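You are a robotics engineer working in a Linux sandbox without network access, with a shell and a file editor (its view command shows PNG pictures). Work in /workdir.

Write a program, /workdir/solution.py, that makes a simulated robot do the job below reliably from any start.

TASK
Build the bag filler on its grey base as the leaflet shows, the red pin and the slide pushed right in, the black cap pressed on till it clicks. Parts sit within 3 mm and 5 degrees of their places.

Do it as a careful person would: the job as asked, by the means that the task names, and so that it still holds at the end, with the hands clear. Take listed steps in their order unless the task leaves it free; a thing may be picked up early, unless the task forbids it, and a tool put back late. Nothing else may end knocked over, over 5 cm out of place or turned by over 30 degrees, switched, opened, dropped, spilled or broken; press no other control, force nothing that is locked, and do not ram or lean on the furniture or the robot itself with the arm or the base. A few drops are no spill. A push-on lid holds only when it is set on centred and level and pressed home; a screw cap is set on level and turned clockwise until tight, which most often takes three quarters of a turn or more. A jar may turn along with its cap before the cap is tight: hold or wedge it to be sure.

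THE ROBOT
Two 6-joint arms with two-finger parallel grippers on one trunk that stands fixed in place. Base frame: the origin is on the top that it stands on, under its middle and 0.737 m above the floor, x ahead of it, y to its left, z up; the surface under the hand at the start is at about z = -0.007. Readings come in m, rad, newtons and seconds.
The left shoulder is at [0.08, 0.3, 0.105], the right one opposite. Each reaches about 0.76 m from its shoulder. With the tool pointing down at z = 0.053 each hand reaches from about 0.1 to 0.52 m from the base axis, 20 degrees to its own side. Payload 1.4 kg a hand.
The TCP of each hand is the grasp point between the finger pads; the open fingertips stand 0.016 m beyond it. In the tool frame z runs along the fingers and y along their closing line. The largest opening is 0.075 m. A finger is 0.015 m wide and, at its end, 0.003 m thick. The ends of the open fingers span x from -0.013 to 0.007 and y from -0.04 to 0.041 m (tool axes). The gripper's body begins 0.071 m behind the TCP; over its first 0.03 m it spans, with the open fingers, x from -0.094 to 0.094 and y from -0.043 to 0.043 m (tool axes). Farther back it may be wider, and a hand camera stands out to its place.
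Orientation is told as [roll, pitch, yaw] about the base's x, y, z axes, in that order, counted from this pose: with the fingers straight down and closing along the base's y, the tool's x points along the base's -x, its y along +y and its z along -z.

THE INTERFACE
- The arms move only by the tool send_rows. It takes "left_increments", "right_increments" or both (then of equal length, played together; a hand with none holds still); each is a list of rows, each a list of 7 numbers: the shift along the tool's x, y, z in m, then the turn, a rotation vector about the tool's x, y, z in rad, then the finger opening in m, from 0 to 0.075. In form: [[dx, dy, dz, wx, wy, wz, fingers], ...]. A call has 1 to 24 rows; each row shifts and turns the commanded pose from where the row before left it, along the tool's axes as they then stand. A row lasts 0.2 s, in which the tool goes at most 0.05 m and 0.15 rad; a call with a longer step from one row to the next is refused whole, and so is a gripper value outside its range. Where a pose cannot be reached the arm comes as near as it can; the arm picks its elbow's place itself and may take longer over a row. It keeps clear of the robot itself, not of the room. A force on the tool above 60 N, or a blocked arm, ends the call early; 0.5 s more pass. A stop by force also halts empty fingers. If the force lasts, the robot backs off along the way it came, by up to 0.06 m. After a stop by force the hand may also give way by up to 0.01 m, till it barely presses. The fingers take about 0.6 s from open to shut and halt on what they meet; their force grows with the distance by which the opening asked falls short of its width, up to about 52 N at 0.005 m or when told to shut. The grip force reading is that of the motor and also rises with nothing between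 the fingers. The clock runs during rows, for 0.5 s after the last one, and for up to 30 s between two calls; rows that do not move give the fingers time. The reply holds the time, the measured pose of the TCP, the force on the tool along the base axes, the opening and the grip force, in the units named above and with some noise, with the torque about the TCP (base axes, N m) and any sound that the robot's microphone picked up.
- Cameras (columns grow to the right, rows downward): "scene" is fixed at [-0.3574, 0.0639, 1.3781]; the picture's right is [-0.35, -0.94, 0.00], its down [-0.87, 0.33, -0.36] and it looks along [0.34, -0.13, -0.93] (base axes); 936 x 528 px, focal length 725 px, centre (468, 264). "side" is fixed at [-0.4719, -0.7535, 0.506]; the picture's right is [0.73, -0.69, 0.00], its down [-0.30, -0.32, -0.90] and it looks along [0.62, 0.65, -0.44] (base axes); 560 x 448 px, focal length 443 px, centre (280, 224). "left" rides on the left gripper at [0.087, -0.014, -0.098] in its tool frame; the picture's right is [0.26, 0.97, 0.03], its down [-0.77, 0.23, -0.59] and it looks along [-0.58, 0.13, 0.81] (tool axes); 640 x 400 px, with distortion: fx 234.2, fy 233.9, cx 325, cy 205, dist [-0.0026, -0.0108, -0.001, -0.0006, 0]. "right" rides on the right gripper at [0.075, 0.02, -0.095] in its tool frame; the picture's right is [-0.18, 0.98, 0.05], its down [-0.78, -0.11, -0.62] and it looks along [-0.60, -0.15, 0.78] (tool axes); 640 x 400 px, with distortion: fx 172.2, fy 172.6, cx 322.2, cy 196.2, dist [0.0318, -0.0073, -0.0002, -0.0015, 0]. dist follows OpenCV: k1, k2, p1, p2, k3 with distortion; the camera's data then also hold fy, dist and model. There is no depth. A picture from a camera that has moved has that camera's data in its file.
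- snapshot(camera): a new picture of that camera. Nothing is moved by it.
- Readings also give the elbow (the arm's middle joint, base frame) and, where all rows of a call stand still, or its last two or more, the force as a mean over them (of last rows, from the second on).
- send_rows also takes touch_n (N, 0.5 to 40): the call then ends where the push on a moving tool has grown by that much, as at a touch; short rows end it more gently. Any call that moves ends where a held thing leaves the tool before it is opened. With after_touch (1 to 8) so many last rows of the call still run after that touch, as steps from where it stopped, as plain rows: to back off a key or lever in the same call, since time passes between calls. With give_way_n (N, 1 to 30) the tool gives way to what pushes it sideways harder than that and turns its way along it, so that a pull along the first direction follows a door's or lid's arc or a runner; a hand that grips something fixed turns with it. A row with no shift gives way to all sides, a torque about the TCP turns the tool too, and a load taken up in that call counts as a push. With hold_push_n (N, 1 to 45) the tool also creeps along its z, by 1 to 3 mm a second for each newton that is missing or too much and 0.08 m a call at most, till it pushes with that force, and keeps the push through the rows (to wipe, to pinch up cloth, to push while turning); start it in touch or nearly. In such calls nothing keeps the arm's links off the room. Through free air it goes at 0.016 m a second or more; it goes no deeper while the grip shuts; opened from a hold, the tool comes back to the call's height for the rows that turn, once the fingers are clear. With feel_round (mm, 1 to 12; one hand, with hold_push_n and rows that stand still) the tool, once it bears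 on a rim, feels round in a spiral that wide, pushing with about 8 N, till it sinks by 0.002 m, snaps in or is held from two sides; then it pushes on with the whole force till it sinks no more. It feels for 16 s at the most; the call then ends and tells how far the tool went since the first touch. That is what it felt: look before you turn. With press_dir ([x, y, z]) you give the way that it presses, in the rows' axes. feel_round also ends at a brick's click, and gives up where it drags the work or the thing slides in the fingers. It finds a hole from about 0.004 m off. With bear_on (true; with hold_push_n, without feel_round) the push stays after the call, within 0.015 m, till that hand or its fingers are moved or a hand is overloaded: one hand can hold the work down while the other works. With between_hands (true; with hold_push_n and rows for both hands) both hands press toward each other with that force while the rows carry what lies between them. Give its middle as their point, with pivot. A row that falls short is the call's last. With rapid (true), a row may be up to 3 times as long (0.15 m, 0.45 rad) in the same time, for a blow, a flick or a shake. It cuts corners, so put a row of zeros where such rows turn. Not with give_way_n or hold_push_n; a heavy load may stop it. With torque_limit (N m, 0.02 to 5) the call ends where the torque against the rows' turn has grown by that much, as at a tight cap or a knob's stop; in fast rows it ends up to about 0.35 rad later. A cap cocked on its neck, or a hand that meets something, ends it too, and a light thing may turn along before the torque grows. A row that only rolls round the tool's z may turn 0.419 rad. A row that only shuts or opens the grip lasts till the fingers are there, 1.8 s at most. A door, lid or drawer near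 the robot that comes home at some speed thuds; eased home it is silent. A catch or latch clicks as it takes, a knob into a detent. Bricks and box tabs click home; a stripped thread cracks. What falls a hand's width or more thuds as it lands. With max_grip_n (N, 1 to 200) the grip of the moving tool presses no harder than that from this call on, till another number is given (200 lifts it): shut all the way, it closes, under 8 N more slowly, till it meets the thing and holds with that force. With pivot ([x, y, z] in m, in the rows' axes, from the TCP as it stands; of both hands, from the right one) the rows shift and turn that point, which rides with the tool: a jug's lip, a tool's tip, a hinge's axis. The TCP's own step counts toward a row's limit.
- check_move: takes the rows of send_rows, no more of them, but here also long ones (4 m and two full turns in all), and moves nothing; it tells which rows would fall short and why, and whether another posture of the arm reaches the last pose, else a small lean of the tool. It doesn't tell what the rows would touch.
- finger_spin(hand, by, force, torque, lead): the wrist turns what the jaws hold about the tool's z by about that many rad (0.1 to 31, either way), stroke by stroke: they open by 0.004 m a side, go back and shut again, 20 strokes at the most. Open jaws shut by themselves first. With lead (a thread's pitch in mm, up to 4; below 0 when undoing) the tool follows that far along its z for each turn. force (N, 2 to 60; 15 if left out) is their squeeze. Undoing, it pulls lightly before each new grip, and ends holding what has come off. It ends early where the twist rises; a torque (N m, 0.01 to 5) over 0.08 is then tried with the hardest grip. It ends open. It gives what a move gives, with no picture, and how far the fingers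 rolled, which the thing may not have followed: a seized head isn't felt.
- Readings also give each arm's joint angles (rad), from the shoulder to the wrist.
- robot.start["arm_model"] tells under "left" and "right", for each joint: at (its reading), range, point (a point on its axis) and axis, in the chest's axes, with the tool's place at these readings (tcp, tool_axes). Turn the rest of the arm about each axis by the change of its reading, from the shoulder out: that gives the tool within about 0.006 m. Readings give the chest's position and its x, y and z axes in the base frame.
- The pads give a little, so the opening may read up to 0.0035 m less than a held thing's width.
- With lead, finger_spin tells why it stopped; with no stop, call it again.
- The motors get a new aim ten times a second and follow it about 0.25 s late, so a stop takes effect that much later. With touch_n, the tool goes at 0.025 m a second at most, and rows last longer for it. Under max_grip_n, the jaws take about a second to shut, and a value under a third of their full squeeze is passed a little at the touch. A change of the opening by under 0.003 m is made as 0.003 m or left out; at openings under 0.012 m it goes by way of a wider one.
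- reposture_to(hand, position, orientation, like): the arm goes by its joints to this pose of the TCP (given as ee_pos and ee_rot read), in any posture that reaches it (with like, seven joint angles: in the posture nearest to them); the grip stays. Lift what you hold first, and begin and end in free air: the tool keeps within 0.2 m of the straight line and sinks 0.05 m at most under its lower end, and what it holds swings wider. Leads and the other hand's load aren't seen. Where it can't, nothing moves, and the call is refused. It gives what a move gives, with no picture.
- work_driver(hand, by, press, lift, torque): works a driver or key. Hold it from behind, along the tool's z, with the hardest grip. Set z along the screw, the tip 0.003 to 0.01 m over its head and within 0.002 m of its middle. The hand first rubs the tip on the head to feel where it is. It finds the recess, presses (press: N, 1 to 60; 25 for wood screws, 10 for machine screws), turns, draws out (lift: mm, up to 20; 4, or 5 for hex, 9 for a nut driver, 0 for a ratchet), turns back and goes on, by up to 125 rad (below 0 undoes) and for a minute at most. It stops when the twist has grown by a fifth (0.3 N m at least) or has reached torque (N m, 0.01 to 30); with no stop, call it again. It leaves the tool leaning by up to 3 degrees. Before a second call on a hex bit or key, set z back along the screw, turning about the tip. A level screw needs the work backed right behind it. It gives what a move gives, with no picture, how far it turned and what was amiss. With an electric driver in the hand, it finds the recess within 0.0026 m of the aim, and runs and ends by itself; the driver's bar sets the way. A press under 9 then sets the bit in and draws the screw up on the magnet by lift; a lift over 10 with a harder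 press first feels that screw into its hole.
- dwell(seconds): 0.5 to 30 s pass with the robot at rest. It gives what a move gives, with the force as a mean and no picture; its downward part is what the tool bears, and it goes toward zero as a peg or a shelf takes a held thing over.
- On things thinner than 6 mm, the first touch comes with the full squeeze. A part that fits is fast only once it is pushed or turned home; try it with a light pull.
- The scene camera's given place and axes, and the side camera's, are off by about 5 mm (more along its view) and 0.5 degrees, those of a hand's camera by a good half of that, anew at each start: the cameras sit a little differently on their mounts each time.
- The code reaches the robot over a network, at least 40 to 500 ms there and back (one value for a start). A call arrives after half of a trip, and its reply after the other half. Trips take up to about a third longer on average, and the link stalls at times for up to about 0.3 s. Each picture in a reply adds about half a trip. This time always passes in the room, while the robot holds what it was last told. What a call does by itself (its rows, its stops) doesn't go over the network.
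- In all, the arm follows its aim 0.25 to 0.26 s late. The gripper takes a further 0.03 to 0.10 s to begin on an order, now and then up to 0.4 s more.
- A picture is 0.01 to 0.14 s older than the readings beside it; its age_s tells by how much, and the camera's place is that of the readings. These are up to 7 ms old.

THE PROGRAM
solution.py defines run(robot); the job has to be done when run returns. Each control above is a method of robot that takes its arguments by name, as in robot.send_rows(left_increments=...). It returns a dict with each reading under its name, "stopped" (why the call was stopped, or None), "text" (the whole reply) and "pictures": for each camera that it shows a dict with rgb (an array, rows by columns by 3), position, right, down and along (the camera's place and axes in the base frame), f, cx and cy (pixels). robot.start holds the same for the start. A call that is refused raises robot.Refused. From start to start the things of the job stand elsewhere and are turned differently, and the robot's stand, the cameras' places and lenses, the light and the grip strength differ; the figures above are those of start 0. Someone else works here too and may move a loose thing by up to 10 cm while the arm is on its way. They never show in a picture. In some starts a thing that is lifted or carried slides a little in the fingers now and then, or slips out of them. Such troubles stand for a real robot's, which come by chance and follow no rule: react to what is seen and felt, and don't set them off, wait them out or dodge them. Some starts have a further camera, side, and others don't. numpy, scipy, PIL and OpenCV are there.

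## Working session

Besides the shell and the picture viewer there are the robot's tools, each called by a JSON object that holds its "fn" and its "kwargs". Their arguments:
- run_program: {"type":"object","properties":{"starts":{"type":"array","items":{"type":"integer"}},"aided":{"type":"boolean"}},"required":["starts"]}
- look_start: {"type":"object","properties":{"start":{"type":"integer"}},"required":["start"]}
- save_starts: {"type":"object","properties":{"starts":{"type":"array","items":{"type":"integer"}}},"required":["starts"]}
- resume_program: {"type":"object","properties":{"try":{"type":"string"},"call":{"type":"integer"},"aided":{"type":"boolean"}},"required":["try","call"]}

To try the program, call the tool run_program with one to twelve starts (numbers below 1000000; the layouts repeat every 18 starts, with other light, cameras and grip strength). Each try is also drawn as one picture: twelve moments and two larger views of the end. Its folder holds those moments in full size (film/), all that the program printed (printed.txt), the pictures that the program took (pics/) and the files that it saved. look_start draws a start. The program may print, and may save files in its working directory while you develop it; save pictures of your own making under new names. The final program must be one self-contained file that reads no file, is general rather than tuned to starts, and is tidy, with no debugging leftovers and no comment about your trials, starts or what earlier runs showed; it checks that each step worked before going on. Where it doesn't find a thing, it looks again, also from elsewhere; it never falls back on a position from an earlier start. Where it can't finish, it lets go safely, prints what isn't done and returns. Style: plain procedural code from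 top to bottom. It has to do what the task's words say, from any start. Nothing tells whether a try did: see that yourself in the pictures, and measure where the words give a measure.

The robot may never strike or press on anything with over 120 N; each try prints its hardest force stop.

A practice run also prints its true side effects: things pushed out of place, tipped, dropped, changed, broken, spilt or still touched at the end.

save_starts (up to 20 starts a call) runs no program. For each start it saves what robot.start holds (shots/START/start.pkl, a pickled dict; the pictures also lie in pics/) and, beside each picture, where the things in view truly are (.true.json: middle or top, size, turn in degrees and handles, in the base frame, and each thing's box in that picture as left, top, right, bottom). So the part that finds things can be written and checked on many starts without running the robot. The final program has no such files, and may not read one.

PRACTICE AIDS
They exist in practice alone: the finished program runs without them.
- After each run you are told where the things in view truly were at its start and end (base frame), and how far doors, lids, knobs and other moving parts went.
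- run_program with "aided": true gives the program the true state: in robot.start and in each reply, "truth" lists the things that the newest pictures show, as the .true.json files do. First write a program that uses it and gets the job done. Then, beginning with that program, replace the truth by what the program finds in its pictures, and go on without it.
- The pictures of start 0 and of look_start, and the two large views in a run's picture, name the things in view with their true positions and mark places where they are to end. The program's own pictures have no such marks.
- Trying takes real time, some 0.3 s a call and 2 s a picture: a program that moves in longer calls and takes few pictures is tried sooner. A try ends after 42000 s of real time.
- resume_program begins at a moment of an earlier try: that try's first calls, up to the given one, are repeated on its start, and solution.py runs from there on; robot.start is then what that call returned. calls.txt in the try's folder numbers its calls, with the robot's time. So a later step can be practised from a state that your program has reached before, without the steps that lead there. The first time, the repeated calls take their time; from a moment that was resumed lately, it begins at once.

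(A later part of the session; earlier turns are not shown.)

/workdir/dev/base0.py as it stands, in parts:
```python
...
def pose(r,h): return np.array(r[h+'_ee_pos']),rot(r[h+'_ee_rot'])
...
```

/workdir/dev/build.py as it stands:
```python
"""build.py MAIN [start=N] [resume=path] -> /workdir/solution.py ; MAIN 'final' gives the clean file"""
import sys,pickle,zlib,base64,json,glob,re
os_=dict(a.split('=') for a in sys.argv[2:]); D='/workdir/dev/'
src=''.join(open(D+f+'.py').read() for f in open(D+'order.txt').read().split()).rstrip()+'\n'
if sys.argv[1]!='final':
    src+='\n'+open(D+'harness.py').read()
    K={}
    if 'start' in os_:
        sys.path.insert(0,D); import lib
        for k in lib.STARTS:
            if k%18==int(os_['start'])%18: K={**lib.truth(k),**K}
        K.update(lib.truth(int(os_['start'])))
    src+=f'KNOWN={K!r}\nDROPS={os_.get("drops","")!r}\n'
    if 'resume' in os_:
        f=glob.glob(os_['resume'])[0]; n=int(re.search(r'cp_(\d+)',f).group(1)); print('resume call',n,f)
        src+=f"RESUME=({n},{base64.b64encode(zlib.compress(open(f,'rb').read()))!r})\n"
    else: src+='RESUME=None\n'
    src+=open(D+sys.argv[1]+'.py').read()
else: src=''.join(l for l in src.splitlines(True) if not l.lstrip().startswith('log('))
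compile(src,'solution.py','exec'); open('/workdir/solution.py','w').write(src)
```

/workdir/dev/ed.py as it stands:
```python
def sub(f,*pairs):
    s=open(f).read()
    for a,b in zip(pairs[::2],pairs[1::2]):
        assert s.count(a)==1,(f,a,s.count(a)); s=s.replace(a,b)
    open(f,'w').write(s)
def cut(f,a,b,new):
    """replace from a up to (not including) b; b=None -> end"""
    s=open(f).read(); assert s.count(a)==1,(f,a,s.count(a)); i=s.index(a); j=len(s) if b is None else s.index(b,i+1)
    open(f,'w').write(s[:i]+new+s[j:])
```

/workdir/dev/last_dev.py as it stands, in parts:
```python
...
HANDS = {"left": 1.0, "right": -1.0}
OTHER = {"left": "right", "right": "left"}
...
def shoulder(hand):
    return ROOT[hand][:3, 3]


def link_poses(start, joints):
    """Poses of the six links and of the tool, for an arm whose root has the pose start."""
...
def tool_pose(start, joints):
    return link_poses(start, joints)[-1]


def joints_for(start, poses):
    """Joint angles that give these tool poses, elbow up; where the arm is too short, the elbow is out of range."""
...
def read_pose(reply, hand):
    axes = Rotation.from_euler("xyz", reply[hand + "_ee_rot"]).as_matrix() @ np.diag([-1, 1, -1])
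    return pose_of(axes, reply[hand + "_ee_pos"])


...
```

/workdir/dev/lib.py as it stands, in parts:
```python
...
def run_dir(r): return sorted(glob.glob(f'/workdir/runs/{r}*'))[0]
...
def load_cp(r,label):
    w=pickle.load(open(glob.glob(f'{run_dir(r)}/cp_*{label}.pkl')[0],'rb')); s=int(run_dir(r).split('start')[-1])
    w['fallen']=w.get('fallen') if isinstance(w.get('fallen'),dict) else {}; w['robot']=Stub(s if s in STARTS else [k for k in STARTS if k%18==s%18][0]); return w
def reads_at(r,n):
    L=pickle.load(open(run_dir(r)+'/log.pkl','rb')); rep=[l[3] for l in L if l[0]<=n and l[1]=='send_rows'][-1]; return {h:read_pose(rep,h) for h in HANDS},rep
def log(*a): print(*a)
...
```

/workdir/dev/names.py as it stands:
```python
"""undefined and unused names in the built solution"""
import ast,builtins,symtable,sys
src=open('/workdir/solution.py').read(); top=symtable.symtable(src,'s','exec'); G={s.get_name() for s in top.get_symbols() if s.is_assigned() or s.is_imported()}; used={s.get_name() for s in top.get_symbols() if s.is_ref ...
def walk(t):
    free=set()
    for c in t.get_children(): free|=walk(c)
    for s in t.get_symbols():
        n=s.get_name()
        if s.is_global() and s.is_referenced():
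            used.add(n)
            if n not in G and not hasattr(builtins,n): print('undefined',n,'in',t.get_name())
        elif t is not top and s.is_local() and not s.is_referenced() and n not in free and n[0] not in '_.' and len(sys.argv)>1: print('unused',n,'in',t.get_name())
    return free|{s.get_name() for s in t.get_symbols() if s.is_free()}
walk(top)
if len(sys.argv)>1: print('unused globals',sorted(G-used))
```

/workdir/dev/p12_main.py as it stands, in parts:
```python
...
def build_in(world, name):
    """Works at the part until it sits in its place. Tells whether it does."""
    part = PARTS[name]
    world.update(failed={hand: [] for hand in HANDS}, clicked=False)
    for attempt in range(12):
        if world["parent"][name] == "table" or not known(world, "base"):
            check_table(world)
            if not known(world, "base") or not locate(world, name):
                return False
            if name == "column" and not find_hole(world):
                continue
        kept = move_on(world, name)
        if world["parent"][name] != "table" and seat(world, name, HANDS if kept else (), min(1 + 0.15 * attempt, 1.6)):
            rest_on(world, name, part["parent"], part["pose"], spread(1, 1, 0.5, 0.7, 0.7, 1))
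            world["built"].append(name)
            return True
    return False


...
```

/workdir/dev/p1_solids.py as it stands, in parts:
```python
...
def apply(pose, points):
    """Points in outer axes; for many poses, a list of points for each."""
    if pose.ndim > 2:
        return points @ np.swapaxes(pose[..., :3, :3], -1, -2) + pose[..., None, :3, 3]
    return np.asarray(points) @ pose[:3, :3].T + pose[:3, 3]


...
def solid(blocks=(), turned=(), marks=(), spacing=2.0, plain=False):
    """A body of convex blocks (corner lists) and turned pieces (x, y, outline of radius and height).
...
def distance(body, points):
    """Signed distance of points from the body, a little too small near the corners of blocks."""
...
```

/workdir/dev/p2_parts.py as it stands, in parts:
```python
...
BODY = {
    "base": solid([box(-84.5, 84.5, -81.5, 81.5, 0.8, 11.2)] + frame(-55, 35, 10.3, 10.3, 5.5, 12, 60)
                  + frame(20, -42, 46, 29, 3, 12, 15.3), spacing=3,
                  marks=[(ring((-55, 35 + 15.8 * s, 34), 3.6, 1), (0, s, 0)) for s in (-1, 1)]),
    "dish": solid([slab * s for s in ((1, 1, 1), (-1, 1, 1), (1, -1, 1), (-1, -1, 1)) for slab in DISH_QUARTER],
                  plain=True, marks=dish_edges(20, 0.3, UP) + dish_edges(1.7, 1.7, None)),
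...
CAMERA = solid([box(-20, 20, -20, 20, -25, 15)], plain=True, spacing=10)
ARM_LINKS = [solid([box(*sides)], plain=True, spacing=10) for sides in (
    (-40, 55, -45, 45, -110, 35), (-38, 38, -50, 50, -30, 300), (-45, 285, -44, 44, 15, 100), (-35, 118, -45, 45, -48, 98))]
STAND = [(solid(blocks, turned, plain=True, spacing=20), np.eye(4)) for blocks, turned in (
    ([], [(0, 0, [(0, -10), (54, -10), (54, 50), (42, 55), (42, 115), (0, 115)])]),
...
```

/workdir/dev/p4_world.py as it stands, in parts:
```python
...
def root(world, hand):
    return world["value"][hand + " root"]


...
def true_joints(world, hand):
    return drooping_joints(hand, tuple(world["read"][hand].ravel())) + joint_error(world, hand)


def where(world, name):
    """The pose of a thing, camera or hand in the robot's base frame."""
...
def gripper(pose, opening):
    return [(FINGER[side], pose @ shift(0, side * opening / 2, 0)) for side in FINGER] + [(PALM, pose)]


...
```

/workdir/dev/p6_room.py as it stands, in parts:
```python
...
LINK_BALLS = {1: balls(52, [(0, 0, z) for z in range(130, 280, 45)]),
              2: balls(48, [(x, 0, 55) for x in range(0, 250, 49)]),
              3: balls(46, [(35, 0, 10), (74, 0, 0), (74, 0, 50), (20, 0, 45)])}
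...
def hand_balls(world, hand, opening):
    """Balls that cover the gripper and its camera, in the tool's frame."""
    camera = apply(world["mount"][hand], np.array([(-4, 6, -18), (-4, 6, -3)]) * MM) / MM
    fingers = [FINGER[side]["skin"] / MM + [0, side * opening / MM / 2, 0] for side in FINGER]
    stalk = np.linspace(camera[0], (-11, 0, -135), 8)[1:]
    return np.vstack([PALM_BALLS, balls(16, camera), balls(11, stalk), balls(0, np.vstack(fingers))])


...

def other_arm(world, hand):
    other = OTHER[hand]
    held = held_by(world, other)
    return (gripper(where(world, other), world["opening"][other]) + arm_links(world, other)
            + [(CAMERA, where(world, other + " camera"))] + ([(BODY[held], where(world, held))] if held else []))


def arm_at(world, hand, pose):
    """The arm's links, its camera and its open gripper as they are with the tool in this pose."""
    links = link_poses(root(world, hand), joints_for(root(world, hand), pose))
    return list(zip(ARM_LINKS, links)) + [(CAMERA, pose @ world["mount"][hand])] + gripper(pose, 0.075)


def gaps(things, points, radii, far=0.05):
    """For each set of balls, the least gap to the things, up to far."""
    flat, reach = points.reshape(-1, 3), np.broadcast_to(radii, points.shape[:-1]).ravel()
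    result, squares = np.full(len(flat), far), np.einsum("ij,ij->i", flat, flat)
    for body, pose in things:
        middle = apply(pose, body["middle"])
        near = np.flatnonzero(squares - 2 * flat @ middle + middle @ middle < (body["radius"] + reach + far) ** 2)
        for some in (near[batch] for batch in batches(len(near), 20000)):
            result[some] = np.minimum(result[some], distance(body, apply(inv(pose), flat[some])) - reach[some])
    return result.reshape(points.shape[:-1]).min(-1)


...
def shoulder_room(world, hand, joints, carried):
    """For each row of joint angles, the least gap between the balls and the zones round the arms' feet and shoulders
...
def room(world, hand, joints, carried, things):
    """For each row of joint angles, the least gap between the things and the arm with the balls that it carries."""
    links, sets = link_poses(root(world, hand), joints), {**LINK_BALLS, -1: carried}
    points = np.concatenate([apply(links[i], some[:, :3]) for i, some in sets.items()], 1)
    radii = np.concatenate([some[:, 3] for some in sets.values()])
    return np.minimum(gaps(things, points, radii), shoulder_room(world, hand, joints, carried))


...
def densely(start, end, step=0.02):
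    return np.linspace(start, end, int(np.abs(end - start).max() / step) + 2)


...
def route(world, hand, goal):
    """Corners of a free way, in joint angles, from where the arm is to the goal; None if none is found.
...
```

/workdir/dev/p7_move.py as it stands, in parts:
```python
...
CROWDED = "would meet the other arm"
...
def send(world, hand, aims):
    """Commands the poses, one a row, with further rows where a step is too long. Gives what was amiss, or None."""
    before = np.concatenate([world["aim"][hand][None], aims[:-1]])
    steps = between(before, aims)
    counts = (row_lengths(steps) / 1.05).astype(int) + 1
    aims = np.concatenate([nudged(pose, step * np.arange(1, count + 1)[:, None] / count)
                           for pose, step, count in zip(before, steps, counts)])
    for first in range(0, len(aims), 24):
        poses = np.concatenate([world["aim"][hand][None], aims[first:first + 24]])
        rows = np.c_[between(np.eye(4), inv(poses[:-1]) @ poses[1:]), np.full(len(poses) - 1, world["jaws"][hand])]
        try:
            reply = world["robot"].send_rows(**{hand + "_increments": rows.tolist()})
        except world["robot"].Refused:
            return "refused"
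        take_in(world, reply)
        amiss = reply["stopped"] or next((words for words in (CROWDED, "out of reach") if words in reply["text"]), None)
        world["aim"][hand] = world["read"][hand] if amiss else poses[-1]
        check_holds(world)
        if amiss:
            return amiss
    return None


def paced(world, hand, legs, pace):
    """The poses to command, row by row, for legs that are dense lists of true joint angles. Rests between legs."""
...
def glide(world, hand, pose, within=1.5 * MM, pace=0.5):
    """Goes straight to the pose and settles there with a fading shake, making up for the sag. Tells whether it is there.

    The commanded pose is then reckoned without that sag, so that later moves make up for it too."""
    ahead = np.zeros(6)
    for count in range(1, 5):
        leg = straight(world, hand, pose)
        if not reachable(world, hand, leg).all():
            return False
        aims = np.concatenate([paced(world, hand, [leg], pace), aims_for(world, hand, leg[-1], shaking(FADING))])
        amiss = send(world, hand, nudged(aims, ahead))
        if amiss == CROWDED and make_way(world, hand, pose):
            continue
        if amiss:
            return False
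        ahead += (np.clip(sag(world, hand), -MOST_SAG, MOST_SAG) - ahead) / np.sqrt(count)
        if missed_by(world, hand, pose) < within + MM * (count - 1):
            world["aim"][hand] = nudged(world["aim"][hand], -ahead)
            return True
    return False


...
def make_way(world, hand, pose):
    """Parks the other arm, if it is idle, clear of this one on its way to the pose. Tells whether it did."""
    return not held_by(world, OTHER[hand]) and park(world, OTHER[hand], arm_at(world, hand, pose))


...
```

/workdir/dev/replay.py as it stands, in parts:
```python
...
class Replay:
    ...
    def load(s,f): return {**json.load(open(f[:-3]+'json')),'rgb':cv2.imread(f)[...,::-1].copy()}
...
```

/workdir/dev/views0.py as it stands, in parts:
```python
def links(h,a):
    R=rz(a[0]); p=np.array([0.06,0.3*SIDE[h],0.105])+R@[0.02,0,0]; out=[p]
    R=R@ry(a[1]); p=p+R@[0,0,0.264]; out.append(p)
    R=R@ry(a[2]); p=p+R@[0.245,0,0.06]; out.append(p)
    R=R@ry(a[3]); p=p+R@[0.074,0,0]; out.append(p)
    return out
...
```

View /workdir/runs/048_start305/film.png

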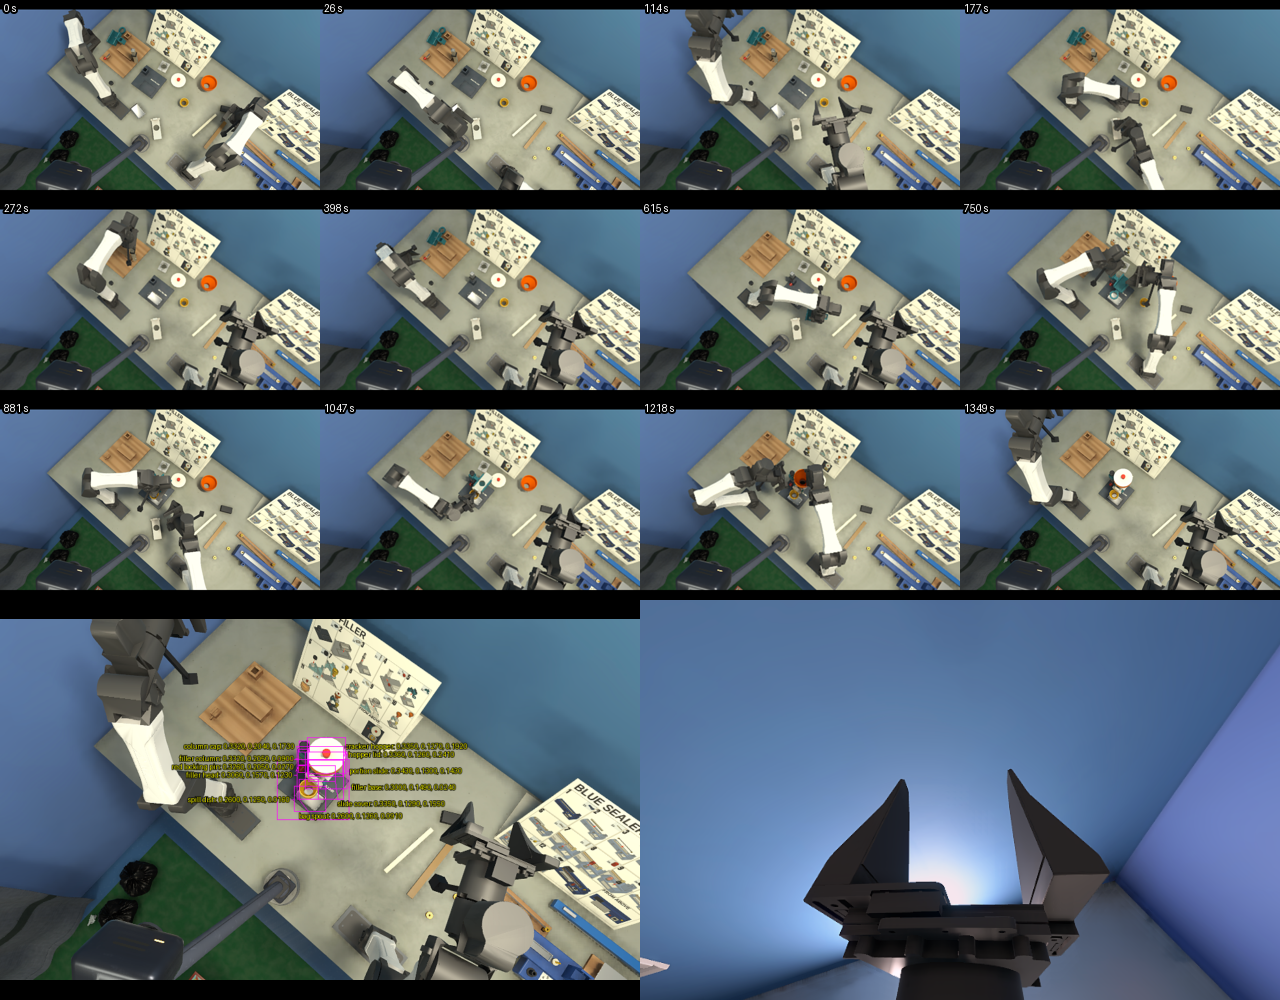

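```bash
cd /workdir/dev; cat > t.py <<'E'
exec(open('/workdir/dev/lib.py').read())
np.set_printoptions(linewidth=220, formatter={'float': lambda x: f'{x:.0f}'})
import re
for r in ['029_start15','039_start209','039_start213','044_start231','048_start321','048_start333']:
    L=pickle.load(open(run_dir(r)+'/log.pkl','rb'))
    w=pickle.load(open(sorted(glob.glob(run_dir(r)+'/cp_*'))[0],'rb')); last=-9
    for i,name,kw,rep in L:
        if name=='send_rows' and 'other arm' in rep['text']:
            if i-last<4: continue
            last=i
            h=[k for k in kw if 'incre' in k][0].split('_')[0]
            w['read']={x:read_pose(rep,x) for x in HANDS}; w['opening']={x:rep[x+'_opening'] for x in HANDS}
            j=true_joints(w,h); links=link_poses(root(w,h),j); s=hand_balls(w,h,w['opening'][h]); sets={**LINK_BALLS,-1:s}
            O=other_arm(w,h); nm=['f','f','palm','l0','l1','l2','l3','cam']
            G={(k,nm[n]):gaps([o],apply(links[k],b[:,:3]),b[:,3],0.2)*1e3 for k,b in sets.items() for n,o in enumerate(O[:8])}
            P=apply(w['read'][h],s[:,:3])-shoulder(OTHER[h]); d=np.linalg.norm(P,axis=1)-s[:,3]; k=d.argmin()
            print(r,i,h,len(kw[h+'_increments']),[(k_,int(v)) for k_,v in sorted(G.items(),key=lambda kv:kv[1])[:2]],'sh room',int(1e3*shoulder_room(w,h,j[None],s)[0]),'ball',s[k]*1e3,'at',P[k]*1e3,'other',np.degrees(true_joints(w,OTHER[h])),'own',np.degrees(j))
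E
export OMP_NUM_THREADS=1 OPENBLAS_NUM_THREADS=1; python3 t.py; grep "cost\|set down\|unsteady\|checkpoint\|out of reach\|not brought\|won't" ../runs/048_start333/log.txt | cut -c1-170
```

```text
029_start15 263 right 10 [((-1, 'l1'), -11), ((-1, 'l0'), -9)] sh room 4 ball [-53 56 -56 0] at [76 -9 11] other [16 -9 -49 64 2 -1] own [74 57 -38 24 24 -22]
039_start209 125 right 10 [((-1, 'l1'), 0), ((-1, 'l0'), 5)] sh room -5 ball [-80 -27 -71 20] at [70 -57 9] other [-0 -8 -49 63 1 -0] own [75 41 3 -2 20 -99]
039_start213 155 right 10 [((-1, 'l1'), -13), ((-1, 'l0'), -10)] sh room 3 ball [-53 58 -62 0] at [73 -7 16] other [17 -10 -46 62 1 -1] own [74 58 -40 25 24 -21]
044_start231 137 right 10 [((-1, 'l1'), -14), ((-1, 'l0'), -11)] sh room 3 ball [-53 58 -62 0] at [74 -8 14] other [18 -9 -48 63 -1 -0] own [74 59 -40 25 24 -20]
044_start231 152 right 10 [((-1, 'l1'), -15), ((-1, 'l0'), -11)] sh room 4 ball [-53 58 -62 0] at [74 -6 14] other [18 -9 -48 63 -1 -0] own [74 59 -40 25 23 -20]
048_start321 157 right 10 [((-1, 'l1'), -17), ((-1, 'l0'), -15)] sh room 5 ball [-53 56 -56 0] at [76 -6 14] other [19 -32 -5 43 -1 -1] own [74 57 -38 24 25 -20]
048_start321 174 right 10 [((-1, 'l1'), -16), ((-1, 'l0'), -15)] sh room 4 ball [-45 59 -62 0] at [75 -11 14] other [19 -32 -5 43 -1 -1] own [74 58 -40 24 24 -19]
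048_start321 191 right 10 [((-1, 'l1'), -17), ((-1, 'l0'), -15)] sh room 5 ball [-53 58 -62 0] at [75 -11 16] other [19 -32 -5 43 -1 -1] own [74 57 -38 24 23 -20]
048_start321 239 right 10 [((-1, 'l0'), -8), ((-1, 'l1'), -5)] sh room 0 ball [-80 -27 -71 20] at [73 -60 -6] other [18 -9 -48 63 -1 -1] own [73 50 -9 -1 44 -111]
048_start333 328 left 24 [((-1, 'l1'), 24), ((3, 'l1'), 25)] sh room 150 ball [-91 -61 -58 0] at [99 226 140] other [48 54 -29 29 73 46] own [-76 1 5 71 16 -29]
048_start333 332 left 24 [((-1, 'l1'), 24), ((3, 'l1'), 25)] sh room 149 ball [-91 -61 -58 0] at [99 226 141] other [48 54 -29 29 73 46] own [-76 1 5 71 16 -28]
048_start333 336 left 23 [((-1, 'l1'), 24), ((3, 'l1'), 25)] sh room 149 ball [-91 -61 -58 0] at [99 226 141] other [48 54 -29 29 73 46] own [-76 1 5 71 16 -28]
[42] == checkpoint dish 289s
[45] dish left cost 0.6 spots 0 [-0.0 -0.0 23.0] [0.0 0.0 -1.0] [0.0 -1.0 0.0]
[99] == checkpoint column 425s
[104] column left cost 1.3 spots 0 [84.8 -0.0 109.1] [0.0 -0.6 -0.8] [1.0 0.0 0.0]
[138] == checkpoint pin 512s
[142] head left cost 5.1 spots 1 [27.0 -46.5 53.0] [0.0 -0.0 -1.0] [1.0 0.0 0.0]
[153] set down
[171] pin left cost 2.8 spots 0 [2.7 0.0 6.8] [-0.0 0.9 0.4] [-1.0 -0.0 -0.0]
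[214] == checkpoint head 746s
[217] head left cost 1.4 spots 0 [-6.4 46.5 60.1] [-0.0 0.4 -0.9] [-1.0 -0.0 0.0]
[252] == checkpoint cap 839s
[256] cap left cost 1.8 spots 0 [4.9 -0.0 19.0] [-0.4 -0.0 -0.9] [0.0 -1.0 0.0]
[290] == checkpoint spout 931s
[293] spout left cost 1.4 spots 0 [12.7 -0.0 52.2] [-0.3 -0.0 -1.0] [0.0 -1.0 0.0]
[324] == checkpoint slide 1012s
[327] slide right cost 5.8 spots 1 [0.0 -51.0 41.0] [0.0 0.0 -1.0] [0.0 -1.0 0.0]
[328]     send_rows {} left hand out of reach, approached as far as the arm can: row 3 (row 3: the arm would meet the other arm; short by 0.036 m and 0.087 rad)
[329]     send_rows {} left hand out of reach, approached as far as the arm can: row 1 (row 1: the arm would meet the other arm; short by 0.031 m and 0.122 rad)
[330]     send_rows {} left hand out of reach, approached as far as the arm can: row 1 (row 1: the arm would meet the other arm; short by 0.041 m and 0.105 rad)
[331]     send_rows {} left hand out of reach, approached as far as the arm can: row 1 (row 1: the arm would meet the other arm; short by 0.036 m and 0.105 rad)
[332]     send_rows {} left hand out of reach, approached as far as the arm can: row 1 (row 1: the arm would meet the other arm; short by 0.029 m and 0.122 rad)
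[333]     send_rows {} left hand out of reach, approached as far as the arm can: row 1 (row 1: the arm would meet the other arm; short by 0.033 m and 0.087 rad)
[334]     send_rows {} left hand out of reach, approached as far as the arm can: row 1 (row 1: the arm would meet the other arm; short by 0.041 m and 0.087 rad)
[335]     send_rows {} left hand out of reach, approached as far as the arm can: row 1 (row 1: the arm would meet the other arm; short by 0.036 m and 0.122 rad)
[336]     send_rows {} left hand out of reach, approached as far as the arm can: row 1 (row 1: the arm would meet the other arm; short by 0.036 m and 0.122 rad)
[339] slide left cost 5.8 spots 1 [0.0 51.0 41.0] [0.0 0.0 -1.0] [0.0 1.0 0.0]
[354] slide left cost 6.2 spots 1 [-51.0 -0.0 41.0] [0.0 -0.0 -1.0] [-1.0 -0.0 0.0]
[364] set down
[378] slide left cost 2.4 spots 0 [-33.2 -0.0 58.9] [-0.0 0.4 -0.9] [-1.0 -0.0 0.0]
[435] == checkpoint cover 1394s
[438] cover left cost 1.6 spots 0 [4.8 0.0 24.8] [0.0 -0.3 -1.0] [1.0 0.0 0.0]
[466] == checkpoint hopper 1488s
[469] hopper left cost 2.6 spots 0 [40.3 -46.6 72.5] [0.0 -0.5 -0.8] [1.0 0.0 0.0]
[501] == checkpoint lid 1568s
[504] lid left cost 2.6 spots 0 [14.1 -0.0 24.9] [-0.6 -0.0 -0.8] [0.0 -1.0 0.0]
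[542] == checkpoint end 1666s
```

```bash
cd /workdir/dev; sed -n 60,225p p9_grips.py
```

```text
def symmetry(name):
    return 4 if name == "column" else len(PARTS[name]["turns"]) if name in PARTS else 1


def rest_poses(name):
    """The ways in which the thing can lie on a level top, the upright one first."""
    body = BODY[name]
    if name not in PARTS:
        return [np.eye(4)]
    middle, downs = body["inside"].mean(0), [DOWN]
    faces = ConvexHull(body["corners"]).equations
    heights = -faces @ np.r_[middle, 1]
    for down, height in sorted(zip(faces[:, :3], heights), key=lambda face: face[1]):
        rocked = unit(down + 0.15 * unit(np.cross(down, np.random.default_rng(0).normal(size=(40, 3)))))
        steady_there = (((body["corners"] - middle) @ rocked.T).max(0) > height - 0.25 * MM).all()
        if steady_there and (apply(about_z(symmetry(name)), np.array(downs)) @ down).max() < 0.97:
            downs.append(down)
    poses = [pose_of(Rotation.align_vectors([DOWN], [down])[0].as_matrix()) for down in downs]
    return [shift(0, 0, -apply(pose, body["corners"])[:, 2].min()) @ pose for pose in poses]


def goal_of(world, name):
    """Where the part belongs; a parent that is not built yet counts as built."""
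    parent = PARTS[name]["parent"]
    below = where(world, parent) if parent in world["built"] else goal_of(world, parent)
    return below @ PARTS[name]["pose"]


def way_out(world, name):
    return where(world, "base")[:3, :3] @ PARTS[name]["way"]


def entries(world, name):
    """The poses in which the part may be let go at its place, the lifts that take it out of there, and their costs."""
    part, goal, way = PARTS[name], goal_of(world, name), way_out(world, name)
    poses = goal @ part["shorts"]
    out = (poses - goal)[:, :3, 3] @ way
    return poses, np.outer(part["depth"] - out + HOVER, way), (out / 0.011) ** 3


def usable_grips(world, hand, name):
    """The grips in which nothing but the pads touches the part; there are further ones for a part that has tipped over.

    They cost more where the fingers pass close by it, and where the camera misses what lies before its leading end."""
    part, body, result = PARTS[name], [(BODY[name], np.eye(4))], []
    view, before = view_of(world["robot"].start["pictures"][hand]), part["tip"] - 0.025 * part["way"] @ part["pose"][:3, :3]
    for grip in part["grips"] + (TURNING_GRIPS.get(name, []) if where(world, name)[2, 2] < 0.5 else []):
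        shut, wide = (hand_balls(world, hand, opening) for opening in (grip["width"] + 5 * MM, grip["opening"]))
        beside = gaps(body, apply(grip["pose"] @ RETREAT, wide[:, :3]), wide[:, 3]).min()
        clear = gaps(body, apply(grip["pose"], shut[:, :3]), shut[:, 3])
        if beside > MM and clear > 0.3 * MM:
            sees = in_picture(view, project(view, apply(inv(grip["pose"] @ world["mount"][hand]), [before])))[0]
            extra = shortage(beside, 6 * MM) + 4 * shortage(clear, 1.5 * MM) + 1.2 * (not sees)
            result.append({**grip, "hand": hand, "cost": grip["cost"] + extra})
    return result


def shortage(gap, ample):
    return np.maximum(1 - gap / ample, 0) ** 2


def failure_costs(world, hand, tools):
    """A cost for tool poses that are like those at which something has failed."""
    return sum(2.5 * np.exp(-2 * (((tools - pose) * [1, 1, 1, 15]) ** 2).sum((1, 2))) for pose in world["failed"][hand])


def tool_costs(world, grip, tools, lifts, things, spare, margin):
    """What it costs to work at each tool pose, and to draw back or to lift from there; inf without reach or room."""
    hand, stages = grip["hand"], np.concatenate([tools @ RETREAT[:, None], [shift(lifts) @ tools, tools]])
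    joints = joints_for(root(world, hand), stages)
    slack, strain = joint_room(joints - joint_error(world, hand)).min(0), (joints[0] / [4, 3, 9, 9, 1.5, 3.5]) ** 2
    free = np.tile(np.where(slack > spare, 1.0, -1.0), (len(stages), 1))
    wide, shut = (hand_balls(world, hand, grip[key]) for key in ("opening", "width"))
    for stage in (0, 2, 3, 1, 4):
        left = free.min(0) > margin
        if left.any():
            free[stage, left] = room(world, hand, joints[stage, left], wide if stage < len(RETREAT) else shut, things)
    costs = (strain.sum(1) + 3 * np.maximum(0.25 - slack, 0) + shortage(free[1::2].min(0), 0.012)
             + 1.5 * shortage(free.min(0), 0.005) + 4 * (free.min(0) < MM) + failure_costs(world, hand, tools))
    return np.where(free.min(0) > margin, costs, np.inf)


def work_costs(world, name, holds, poses, lifts, spare=0.08, margin=MM):
    """What it costs to hold the part at the poses and move it by their lifts; by grip, pose and symmetric turn."""
    things, turns = surroundings(world, [name]), PARTS[name]["turns"]
    costs, kinds = np.zeros((len(holds), len(poses), len(turns))), [(grip["hand"], grip["opening"]) for grip in holds]
    for kind in set(kinds):
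        alike = [i for i in range(len(holds)) if kinds[i] == kind]
        for some in np.array_split(alike, min(len(alike), costs[alike].size // 1500 + 1)):
            tools = poses[:, None] @ turns @ np.array([holds[i]["pose"] for i in some])[:, None, None]
            moves = np.broadcast_to(np.reshape(lifts, (-1, 1, 3)), tools.shape[:3] + (3,))
            costs[some] = tool_costs(world, holds[some[0]], tools.reshape(-1, 4, 4), moves.reshape(-1, 3), things,
                                     spare, margin).reshape(tools.shape[:3])
    return costs


def free_spots(world, name, any_side=False):
    """Some poses in which the part can be set down on free table within reach, on its handiest side or on any."""
    body, things, rests, result = BODY[name], surroundings(world, [name])[:-1], rest_poses(name), []
    spots = np.array([(x, y, 0) for x in np.arange(0.14, 0.57, 0.03) for y in np.arange(-0.21, 0.61, 0.03)])
    spots = spots[(spots[:, 1] > world["rightmost"]) & (np.linalg.norm(np.abs(spots) - shoulder("left"), axis=1) < 0.52)]
    for rest in rests if any_side else [rests[name in ("head", "pin")]]:
        poses = shift(spots)[:, None] @ about_z(12) @ shift(-apply(rest, body["middle"]) * [1, 1, 0]) @ rest
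        poses = where(world, "table") @ world["dice"].permutation(poses.reshape(-1, 4, 4))
        skin = apply(rest, np.vstack([body["skin"], body["inside"][:200]]))
        footprint = apply(inv(rest), thinned(np.vstack([skin, skin * [1, 1, 0]]), 0.015))
        free = gaps(things, apply(poses, footprint), 0.0, 0.025)
        result.append(poses[np.argsort(-free)[:min(120, (free > 0.016).sum())]])
    return np.concatenate(result) @ world["dice"].choice(about_z(symmetry(name)), sum(map(len, result)))


def detour_costs(world, name, holds, taking, giving, spots, shun):
    """By grip and spot, the cost of setting the part down there and taking it on to its place with one or two new grips."""
    count, prices = min(120, 900 // len(PARTS[name]["turns"])), np.array([grip["cost"] for grip in holds])
    some = np.unique([np.argsort(np.minimum(costs, 99) + world["dice"].uniform(0, 1.5, len(holds)))[:count] for costs in (taking, giving)])
    there = np.full((len(holds), len(spots)), np.inf)
    there[some] = work_costs(world, name, [holds[i] for i in some], spots, UP * 0.04).min(2) + 1.5
    for _ in range(2):
        onward = (there + giving[:, None]).min(0)
        giving = np.minimum(giving, (there + onward).min(1) + prices + 2)
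    for point in shun:
        onward += 30 * shortage(np.linalg.norm(apply(spots, BODY[name]["corners"]) - point, axis=2).min(1), 0.15)
    return taking[:, None] + there + onward


def plan_carry(world, name, shun=()):
    """The best way to take the part to its place, or to a spot from which a new grip can take it on.

    With points to shun, it is always a spot, far from them. Gives the cost, which is inf where there is no way, the
    grip, the symmetric turn of the part that goes with it, and the spot if there is one."""
    holds = [grip for hand in HANDS for grip in usable_grips(world, hand, name)]
    prices, (poses, lifts, outs) = np.array([grip["cost"] for grip in holds]), entries(world, name)
    lift = UP * 0.05 if world["parent"][name] == "table" else lifts[0]
    here = work_costs(world, name, holds, where(world, name)[None], lift, 0.06, -4 * MM)[:, 0]
    taking = here.min(1) + prices
    endwise = [abs(PARTS[name]["way"] @ (PARTS[name]["pose"] @ grip["pose"])[:3, 1]) > 0.9 for grip in holds]
    for spare in (0.08, 0.045, 0.015):
        giving = 1.5 * ((work_costs(world, name, holds, poses, lifts, spare).min(2) + outs).min(1) + prices)
        giving[endwise] = np.inf
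        if np.isfinite(giving.min()):
            break
    best = (here.min(1) + giving).argmin()
    cost, stop = np.inf if len(shun) else here[best].min() + giving[best], []
    for any_side, extra in ((False, 3.5), (True, 10)):
        spots = free_spots(world, name, any_side) if cost > taking.min() + giving.min() + extra else []
        totals = detour_costs(world, name, holds, taking, giving, spots, shun) if len(spots) else np.array(np.inf)
        totals = totals + any_side * WEIGHT.get(name, 0)
        if totals.min() < cost:
            cost, best, stop = totals.min(), totals.min(1).argmin(), spots[[totals.min(0).argmin()]]
    return {"cost": cost, "hand": holds[best]["hand"], "grip": holds[best], "lift": lift, "spots": stop,
            "twist": PARTS[name]["turns"][here[best].argmin()]}


def destination(world, name, plan, poses, lifts, prices=0):
    """The best of the poses for letting go of the part as it is now held, or None. Turns the part's frame to suit."""
    grip = {**plan["grip"], "pose": inv(world["value"][name])}
    costs = work_costs(world, name, [grip], poses, lifts, 0.01, -1.5 * MM)[0] + np.reshape(prices, (-1, 1))
    pose, twist = np.unravel_index(costs.argmin(), costs.shape)
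    if not np.isfinite(costs.min()):
        return None
    world["value"][name] = world["value"][name] @ inv(PARTS[name]["turns"][twist])
    return poses[pose]
```

```bash
cd /workdir/dev; grep -n "^def solid" -A32 p1_solids.py | head -60; cat > t.py <<'E'
exec(open('/workdir/dev/lib.py').read())
np.set_printoptions(linewidth=220, formatter={'float': lambda x: f'{x:.0f}'})
for d in sorted(glob.glob('/workdir/runs/0[34]*')):
    n=int(d.split('start')[-1]); r=d.split('/')[-1]
    if n%18 not in (11,15) or int(r[:3])<36 or not os.path.exists(d+'/log.pkl') or not glob.glob(d+'/cp_*'): continue
    L=pickle.load(open(d+'/log.pkl','rb')); w=pickle.load(open(sorted(glob.glob(d+'/cp_*'))[0],'rb')); out=[]
    for i,name,kw,rep in L:
        if name=='send_rows' and 'right_increments' in kw:
            s=hand_balls(w,'right',rep['right_opening']); P=apply(read_pose(rep,'right'),s[:,:3])-shoulder('left')
            g=(np.linalg.norm(np.maximum(np.abs(P)-[.015,.015,0],0),axis=1)-.055-s[:,3]); k=g.argmin()
            if g[k]<0.008: out.append(f"{i}:{g[k]*1e3:.0f}{'p' if s[k,3] else 'f'}{'X' if 'other arm' in rep['text'] else ''}")
    print(r,' '.join(out))
    os.system(f"grep 'pin [lr].* cost' {d}/log.txt | cut -c1-100")
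E
python3 t.py
```

```text
81:def solid(blocks=(), turned=(), marks=(), spacing=2.0, plain=False):
82-    """A body of convex blocks (corner lists) and turned pieces (x, y, outline of radius and height).
83-
84-    Sizes are given in mm. Marks are further visible edges with the way they face; plain blocks show no edges."""
85-    planes, edges = [], []
86-    for corners in blocks:
87-        faces = np.unique(ConvexHull(corners).equations.round(9), axis=0)
88-        planes.append(faces)
89-        on = np.abs(corners @ faces[:, :3].T + faces[:, 3]) < 1e-4
90-        edges += [line(corners[i], corners[j], spacing) for j in range(len(corners)) for i in range(j)
91-                  if (on[i] & on[j]).sum() > 1]
92-    cones = []
93-    for x, y, outline in turned:
94-        for (r0, z0), (r1, z1) in zip(outline, outline[1:] + outline[:1]):
95-            if r0 > 0:
96-                edges.append(ring((x, y, z0), r0, 2, spacing))
97-            if r0 > 0 or r1 > 0:
98-                cones.append((x, y, r0, z0, r1, z1 + 1e-3 * (z1 == z0)))
99-    most = max([len(p) for p in planes] + [1])
100-    body = {"planes": np.array([np.resize(p, (most, 4)) for p in planes]).reshape(-1, most, 4) * [1, 1, 1, MM],
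101-            "cones": np.array(cones).reshape(-1, 6) * MM, "spacing": spacing * MM,
102-            "turned": [(np.array([x, y]) * MM, np.array(outline) * MM) for x, y, outline in turned]}
103-    points, tangents, outward = np.zeros((3, 0, 3))
104-    if not plain:
105-        points, tangents = np.vstack([e[0] for e in edges]) * MM, np.vstack([e[1] for e in edges])
106-        u = unit(np.cross(tangents, [0.31, 0.53, 0.79]))
107-        angle = np.arange(24)[:, None, None] * np.pi / 12
108-        around = np.cos(angle) * u + np.sin(angle) * np.cross(tangents, u)
109-        free = distance(body, (points + 0.3 * MM * around).reshape(-1, 3)).reshape(24, -1) > 0
110-        keep = (np.abs(free.sum(0) - 12) > 1) & (free.sum(0) > 2)
111-        keep[[max(pair) for pair in cKDTree(points).query_pairs(0.3 * MM)]] = False
112-        points, tangents, outward = points[keep], tangents[keep], unit((around * free[..., None]).sum(0))[keep]
113-    body["points"] = np.vstack([points] + [m[0] * MM for m, _ in marks])
[145] pin left cost 9.7 spots 1 [3.0 0.0 11.4] [0.0 1.0 -0.1] [-1.0 -0.0 -0.0]
[171] pin left cost 2.9 spots 0 [4.6 0.0 7.1] [-0.0 0.8 0.6] [-1.0 -0.0 -0.0]
[115] pin right cost 3.8 spots 0 [-3.0 -0.0 11.4] [0.0 1.0 -0.1] [1.0 0.0 0.0]
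[130] pin right cost 5.0 spots 0 [-0.0 27.0 8.0] [0.0 1.0 -0.0] [0.0 -0.0 -1.0]
[146] pin right cost 9.6 spots 1 [-0.0 27.0 11.0] [0.0 1.0 -0.0] [0.0 -0.0 -1.0]
[162] pin right cost 9.0 spots 1 [3.0 0.0 11.0] [0.0 1.0 -0.0] [-1.0 -0.0 -0.0]
[281] pin left cost 10.9 spots 0 [2.7 0.0 9.8] [-0.0 0.9 0.4] [-1.0 -0.0 -0.0]
[298] pin left cost 16.2 spots 1 [5.9 0.0 11.8] [0.0 1.0 -0.1] [-1.0 -0.0 -0.0]
[314] pin left cost 18.2 spots 1 [5.5 0.0 13.4] [0.0 0.9 -0.4] [-1.0 -0.0 -0.0]
[330] pin left cost 20.5 spots 1 [3.0 0.0 10.6] [-0.0 1.0 0.1] [-1.0 -0.0 -0.0]
[362] pin right cost 2.9 spots 0 [-5.9 -0.0 10.2] [-0.0 1.0 0.1] [1.0 0.0 0.0]
[130] pin right cost 4.2 spots 0 [-3.0 -0.0 11.4] [0.0 1.0 -0.1] [1.0 0.0 0.0]
[147] pin right cost 6.6 spots 0 [-2.9 -0.0 11.8] [0.0 1.0 -0.3] [1.0 0.0 0.0]
[145] pin right cost 14.3 spots 0 [-5.8 -0.0 12.7] [0.0 1.0 -0.3] [1.0 0.0 0.0]
[161] pin left cost 9.3 spots 1 [2.9 0.0 11.8] [0.0 1.0 -0.3] [-1.0 -0.0 -0.0]
[188] pin right cost 2.9 spots 0 [-5.9 -0.0 10.2] [-0.0 1.0 0.1] [1.0 0.0 0.0]
[201] pin left cost inf spots 0 [-1.9 -0.0 13.7] [0.0 0.3 -1.0] [1.0 0.0 0.0]
[207] pin right cost 2.3 spots 0 [-5.9 -0.0 10.2] [-0.0 1.0 0.1] [1.0 0.0 0.0]
[146] pin right cost 3.9 spots 0 [-3.0 -0.0 11.4] [0.0 1.0 -0.1] [1.0 0.0 0.0]
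[130] pin right cost 10.1 spots 1 [-0.0 27.0 11.0] [0.0 1.0 -0.0] [0.0 -0.0 -1.0]
[144] pin right cost 11.4 spots 1 [-0.0 27.0 11.0] [0.0 1.0 -0.0] [0.0 -0.0 -1.0]
[188] pin left cost 10.5 spots 1 [0.0 -27.0 11.0] [0.0 1.0 -0.0] [0.0 0.0 1.0]
[215] pin right cost 2.6 spots 0 [-5.9 -0.0 10.2] [-0.0 1.0 0.1] [1.0 0.0 0.0]
[240] pin right cost 4.0 spots 0 [-3.0 -0.0 11.4] [0.0 1.0 -0.1] [1.0 0.0 0.0]
[150] pin left cost 8.9 spots 1 [3.0 0.0 11.4] [0.0 1.0 -0.1] [-1.0 -0.0 -0.0]
[177] pin left cost 3.3 spots 0 [2.7 0.0 9.8] [-0.0 0.9 0.4] [-1.0 -0.0 -0.0]
[202] pin left cost 6.7 spots 0 [5.8 0.0 9.3] [-0.0 1.0 0.3] [-1.0 -0.0 -0.0]
[120] pin right cost 4.1 spots 0 [-2.9 -0.0 11.8] [0.0 1.0 -0.3] [1.0 0.0 0.0]
[148] pin right cost 9.1 spots 1 [-0.0 27.0 11.0] [0.0 1.0 -0.0] [0.0 -0.0 -1.0]
[167] pin right cost 12.1 spots 1 [-0.0 27.0 11.0] [0.0 1.0 -0.0] [0.0 -0.0 -1.0]
[184] pin right cost 14.8 spots 1 [-0.0 27.0 11.0] [0.0 1.0 -0.0] [0.0 -0.0 -1.0]
[230] pin right cost 13.1 spots 0 [-5.8 -0.0 12.7] [0.0 1.0 -0.3] [1.0 0.0 0.0]
[250] pin right cost 15.0 spots 1 [3.0 0.0 11.0] [0.0 1.0 -0.0] [-1.0 -0.0 -0.0]
[279] pin right cost 3.2 spots 0 [-5.9 -0.0 10.2] [-0.0 1.0 0.1] [1.0 0.0 0.0]
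[327] pin right cost 11.0 spots 0 [-3.0 -0.0 11.0] [0.0 1.0 -0.0] [1.0 0.0 0.0]
036_start51 
039_start209 125:-5pX 126:-5p
039_start213 153:7f 155:5fX 156:5f 170:3p 171:1p 172:0p 175:-1p 176:0p 177:0p 178:-1p
040_start213 
041_start209 139:-2p 140:-2p 141:-3p 142:-4p 143:-4p 155:3p 156:2p 157:3p 158:3p
041_start213 154:-2p 155:-2p
043_start227 154:0p 155:-2p 156:-3p 157:-3p
043_start231 
044_start231 135:7f 137:5fX 138:5f 152:5fX 153:5f
044_start245 248:-0p 249:-4p 250:-4p 251:-3p 252:-3p
044_start249 
048_start317 128:7p 129:7p 130:6p
048_start321 157:6fX 158:6fX 159:6fX 160:6fX 161:6f 174:6fX 175:6fX 176:6fX 177:6fX 178:6f 191:6fX 192:6fX 193:6fX 194:6fX 195:6f 239:-2pX 240:-2pX 241:-2pX 242:-2pX 243:-2p 258:-1p 259:-1p 260:-2p 261:-2p 262:4p
```

```bash
cd /workdir/dev; cat > t.py <<'E'
from ed import *
sub('p7_move.py','''        if amiss == CROWDED and make_way(world, hand, pose):
            continue
        if amiss:
            return False
''','''        if amiss:
            world["failed"][hand].append(pose)
            if amiss == CROWDED and make_way(world, hand, pose):
                continue
            return False
''')
sub('p2_parts.py','STAND = [','''ELBOW = solid([], [(0, 0, [(0, -80), (33, -80), (80, -33), (80, 33), (33, 80), (0, 80)])], plain=True, spacing=20)
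STAND = [''')
cut('p6_room.py','def other_arm(','def gaps(','''def arm_at(world, hand, pose, opening=0.075):
    """The arm's links, elbow, camera and gripper as they are with the tool in this pose."""
    links = link_poses(root(world, hand), joints_for(root(world, hand), pose))
    return [*zip(ARM_LINKS, links), (ELBOW, links[2]), (CAMERA, pose @ world["mount"][hand]), *gripper(pose, opening)]


def other_arm(world, hand):
    other = OTHER[hand]
    held = [(BODY[name], where(world, name)) for name in BODY if world["parent"][name] == other]
    return arm_at(world, other, where(world, other), world["opening"][other]) + held


''')
sub('p12_main.py','for attempt in range(12):','for attempt in range(15):')
E
python3 t.py; cat > t.py <<'E'
exec(open('/workdir/dev/lib.py').read())
np.set_printoptions(linewidth=220, formatter={'float': lambda x: f'{x:.2f}'})
print(distance(ELBOW,np.array([[0,0,0],[.1,0,0],[0,0,.1],[.06,.0,.06],[0,-.1,0.]])),ELBOW['radius'],ELBOW['middle'])
def travel(w,h,g,o=None):
    c=route(w,h,g); print('  travel',h,g,None if c is None else len(c))
    if c is not None:
        J=np.vstack([densely(a,b) for a,b in zip(c,c[1:])]); E=[t for t in other_arm(w,h) if t[0] is ELBOW]; s=hand_balls(w,h,.075)
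        g=gaps(E,apply(tool_pose(root(w,h),J),s[:,:3]),s[:,3],.2)*1e3; print('   elbow gap',g[0],g.min())
    return c is not None
for r,lab,n,h in [('044_start243','slide',412,'right'),('048_start333','slide',327,'right'),('048_start333','slide',330,'right'),('046_start305','pin',172,'left')]:
    w=load_cp(r,lab); w['read'],rep=reads_at(r,n); w['opening']={x:rep[x+'_opening'] for x in HANDS}
    print(r,n,true_joints(w,OTHER[h]),[room(w,x,true_joints(w,x)[None],hand_balls(w,x,w['opening'][x]),other_arm(w,x))*1e3 for x in HANDS]); print(make_way(w,h,where(w,h)))
E
export OMP_NUM_THREADS=1 OPENBLAS_NUM_THREADS=1; python3 t.py
```

```text
[-0.08 0.02 0.02 0.00 0.02] 0.08703674391202366 [-0.00 0.00 0.00]
044_start243 412 [1.20 -0.15 -0.86 1.11 0.00 -0.00] [array([19.13]), array([7.72])]
  travel left [0.60 -0.55 -0.10 0.75 0.00 0.00] 2
   elbow gap 200.0 200.0
True
048_start333 327 [-1.45 0.10 0.23 1.15 0.33 -0.52] [array([12.44]), array([7.68])]
  travel left [1.20 -0.15 -0.85 1.10 0.00 0.00] 7
   elbow gap 29.245642978418978 18.629459547131262
True
048_start333 330 [-1.32 0.03 0.09 1.24 0.27 -0.49] [array([1.39]), array([-5.21])]
  travel left [1.20 -0.15 -0.85 1.10 0.00 0.00] 8
   elbow gap 1.3947424473519272 1.3947424473519272
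True
046_start305 172 [0.63 1.06 -0.91 1.25 1.09 -1.00] [array([17.39]), array([3.60])]
  travel right [0.60 -0.15 -0.85 1.10 0.00 0.00] 5
   elbow gap 200.0 200.0
True
```

```bash
cd /workdir/dev; python3 build.py m6; python3 names.py; mkdir -p bak15; cp p*.py bak15/
```

```text
undefined lead in state
```

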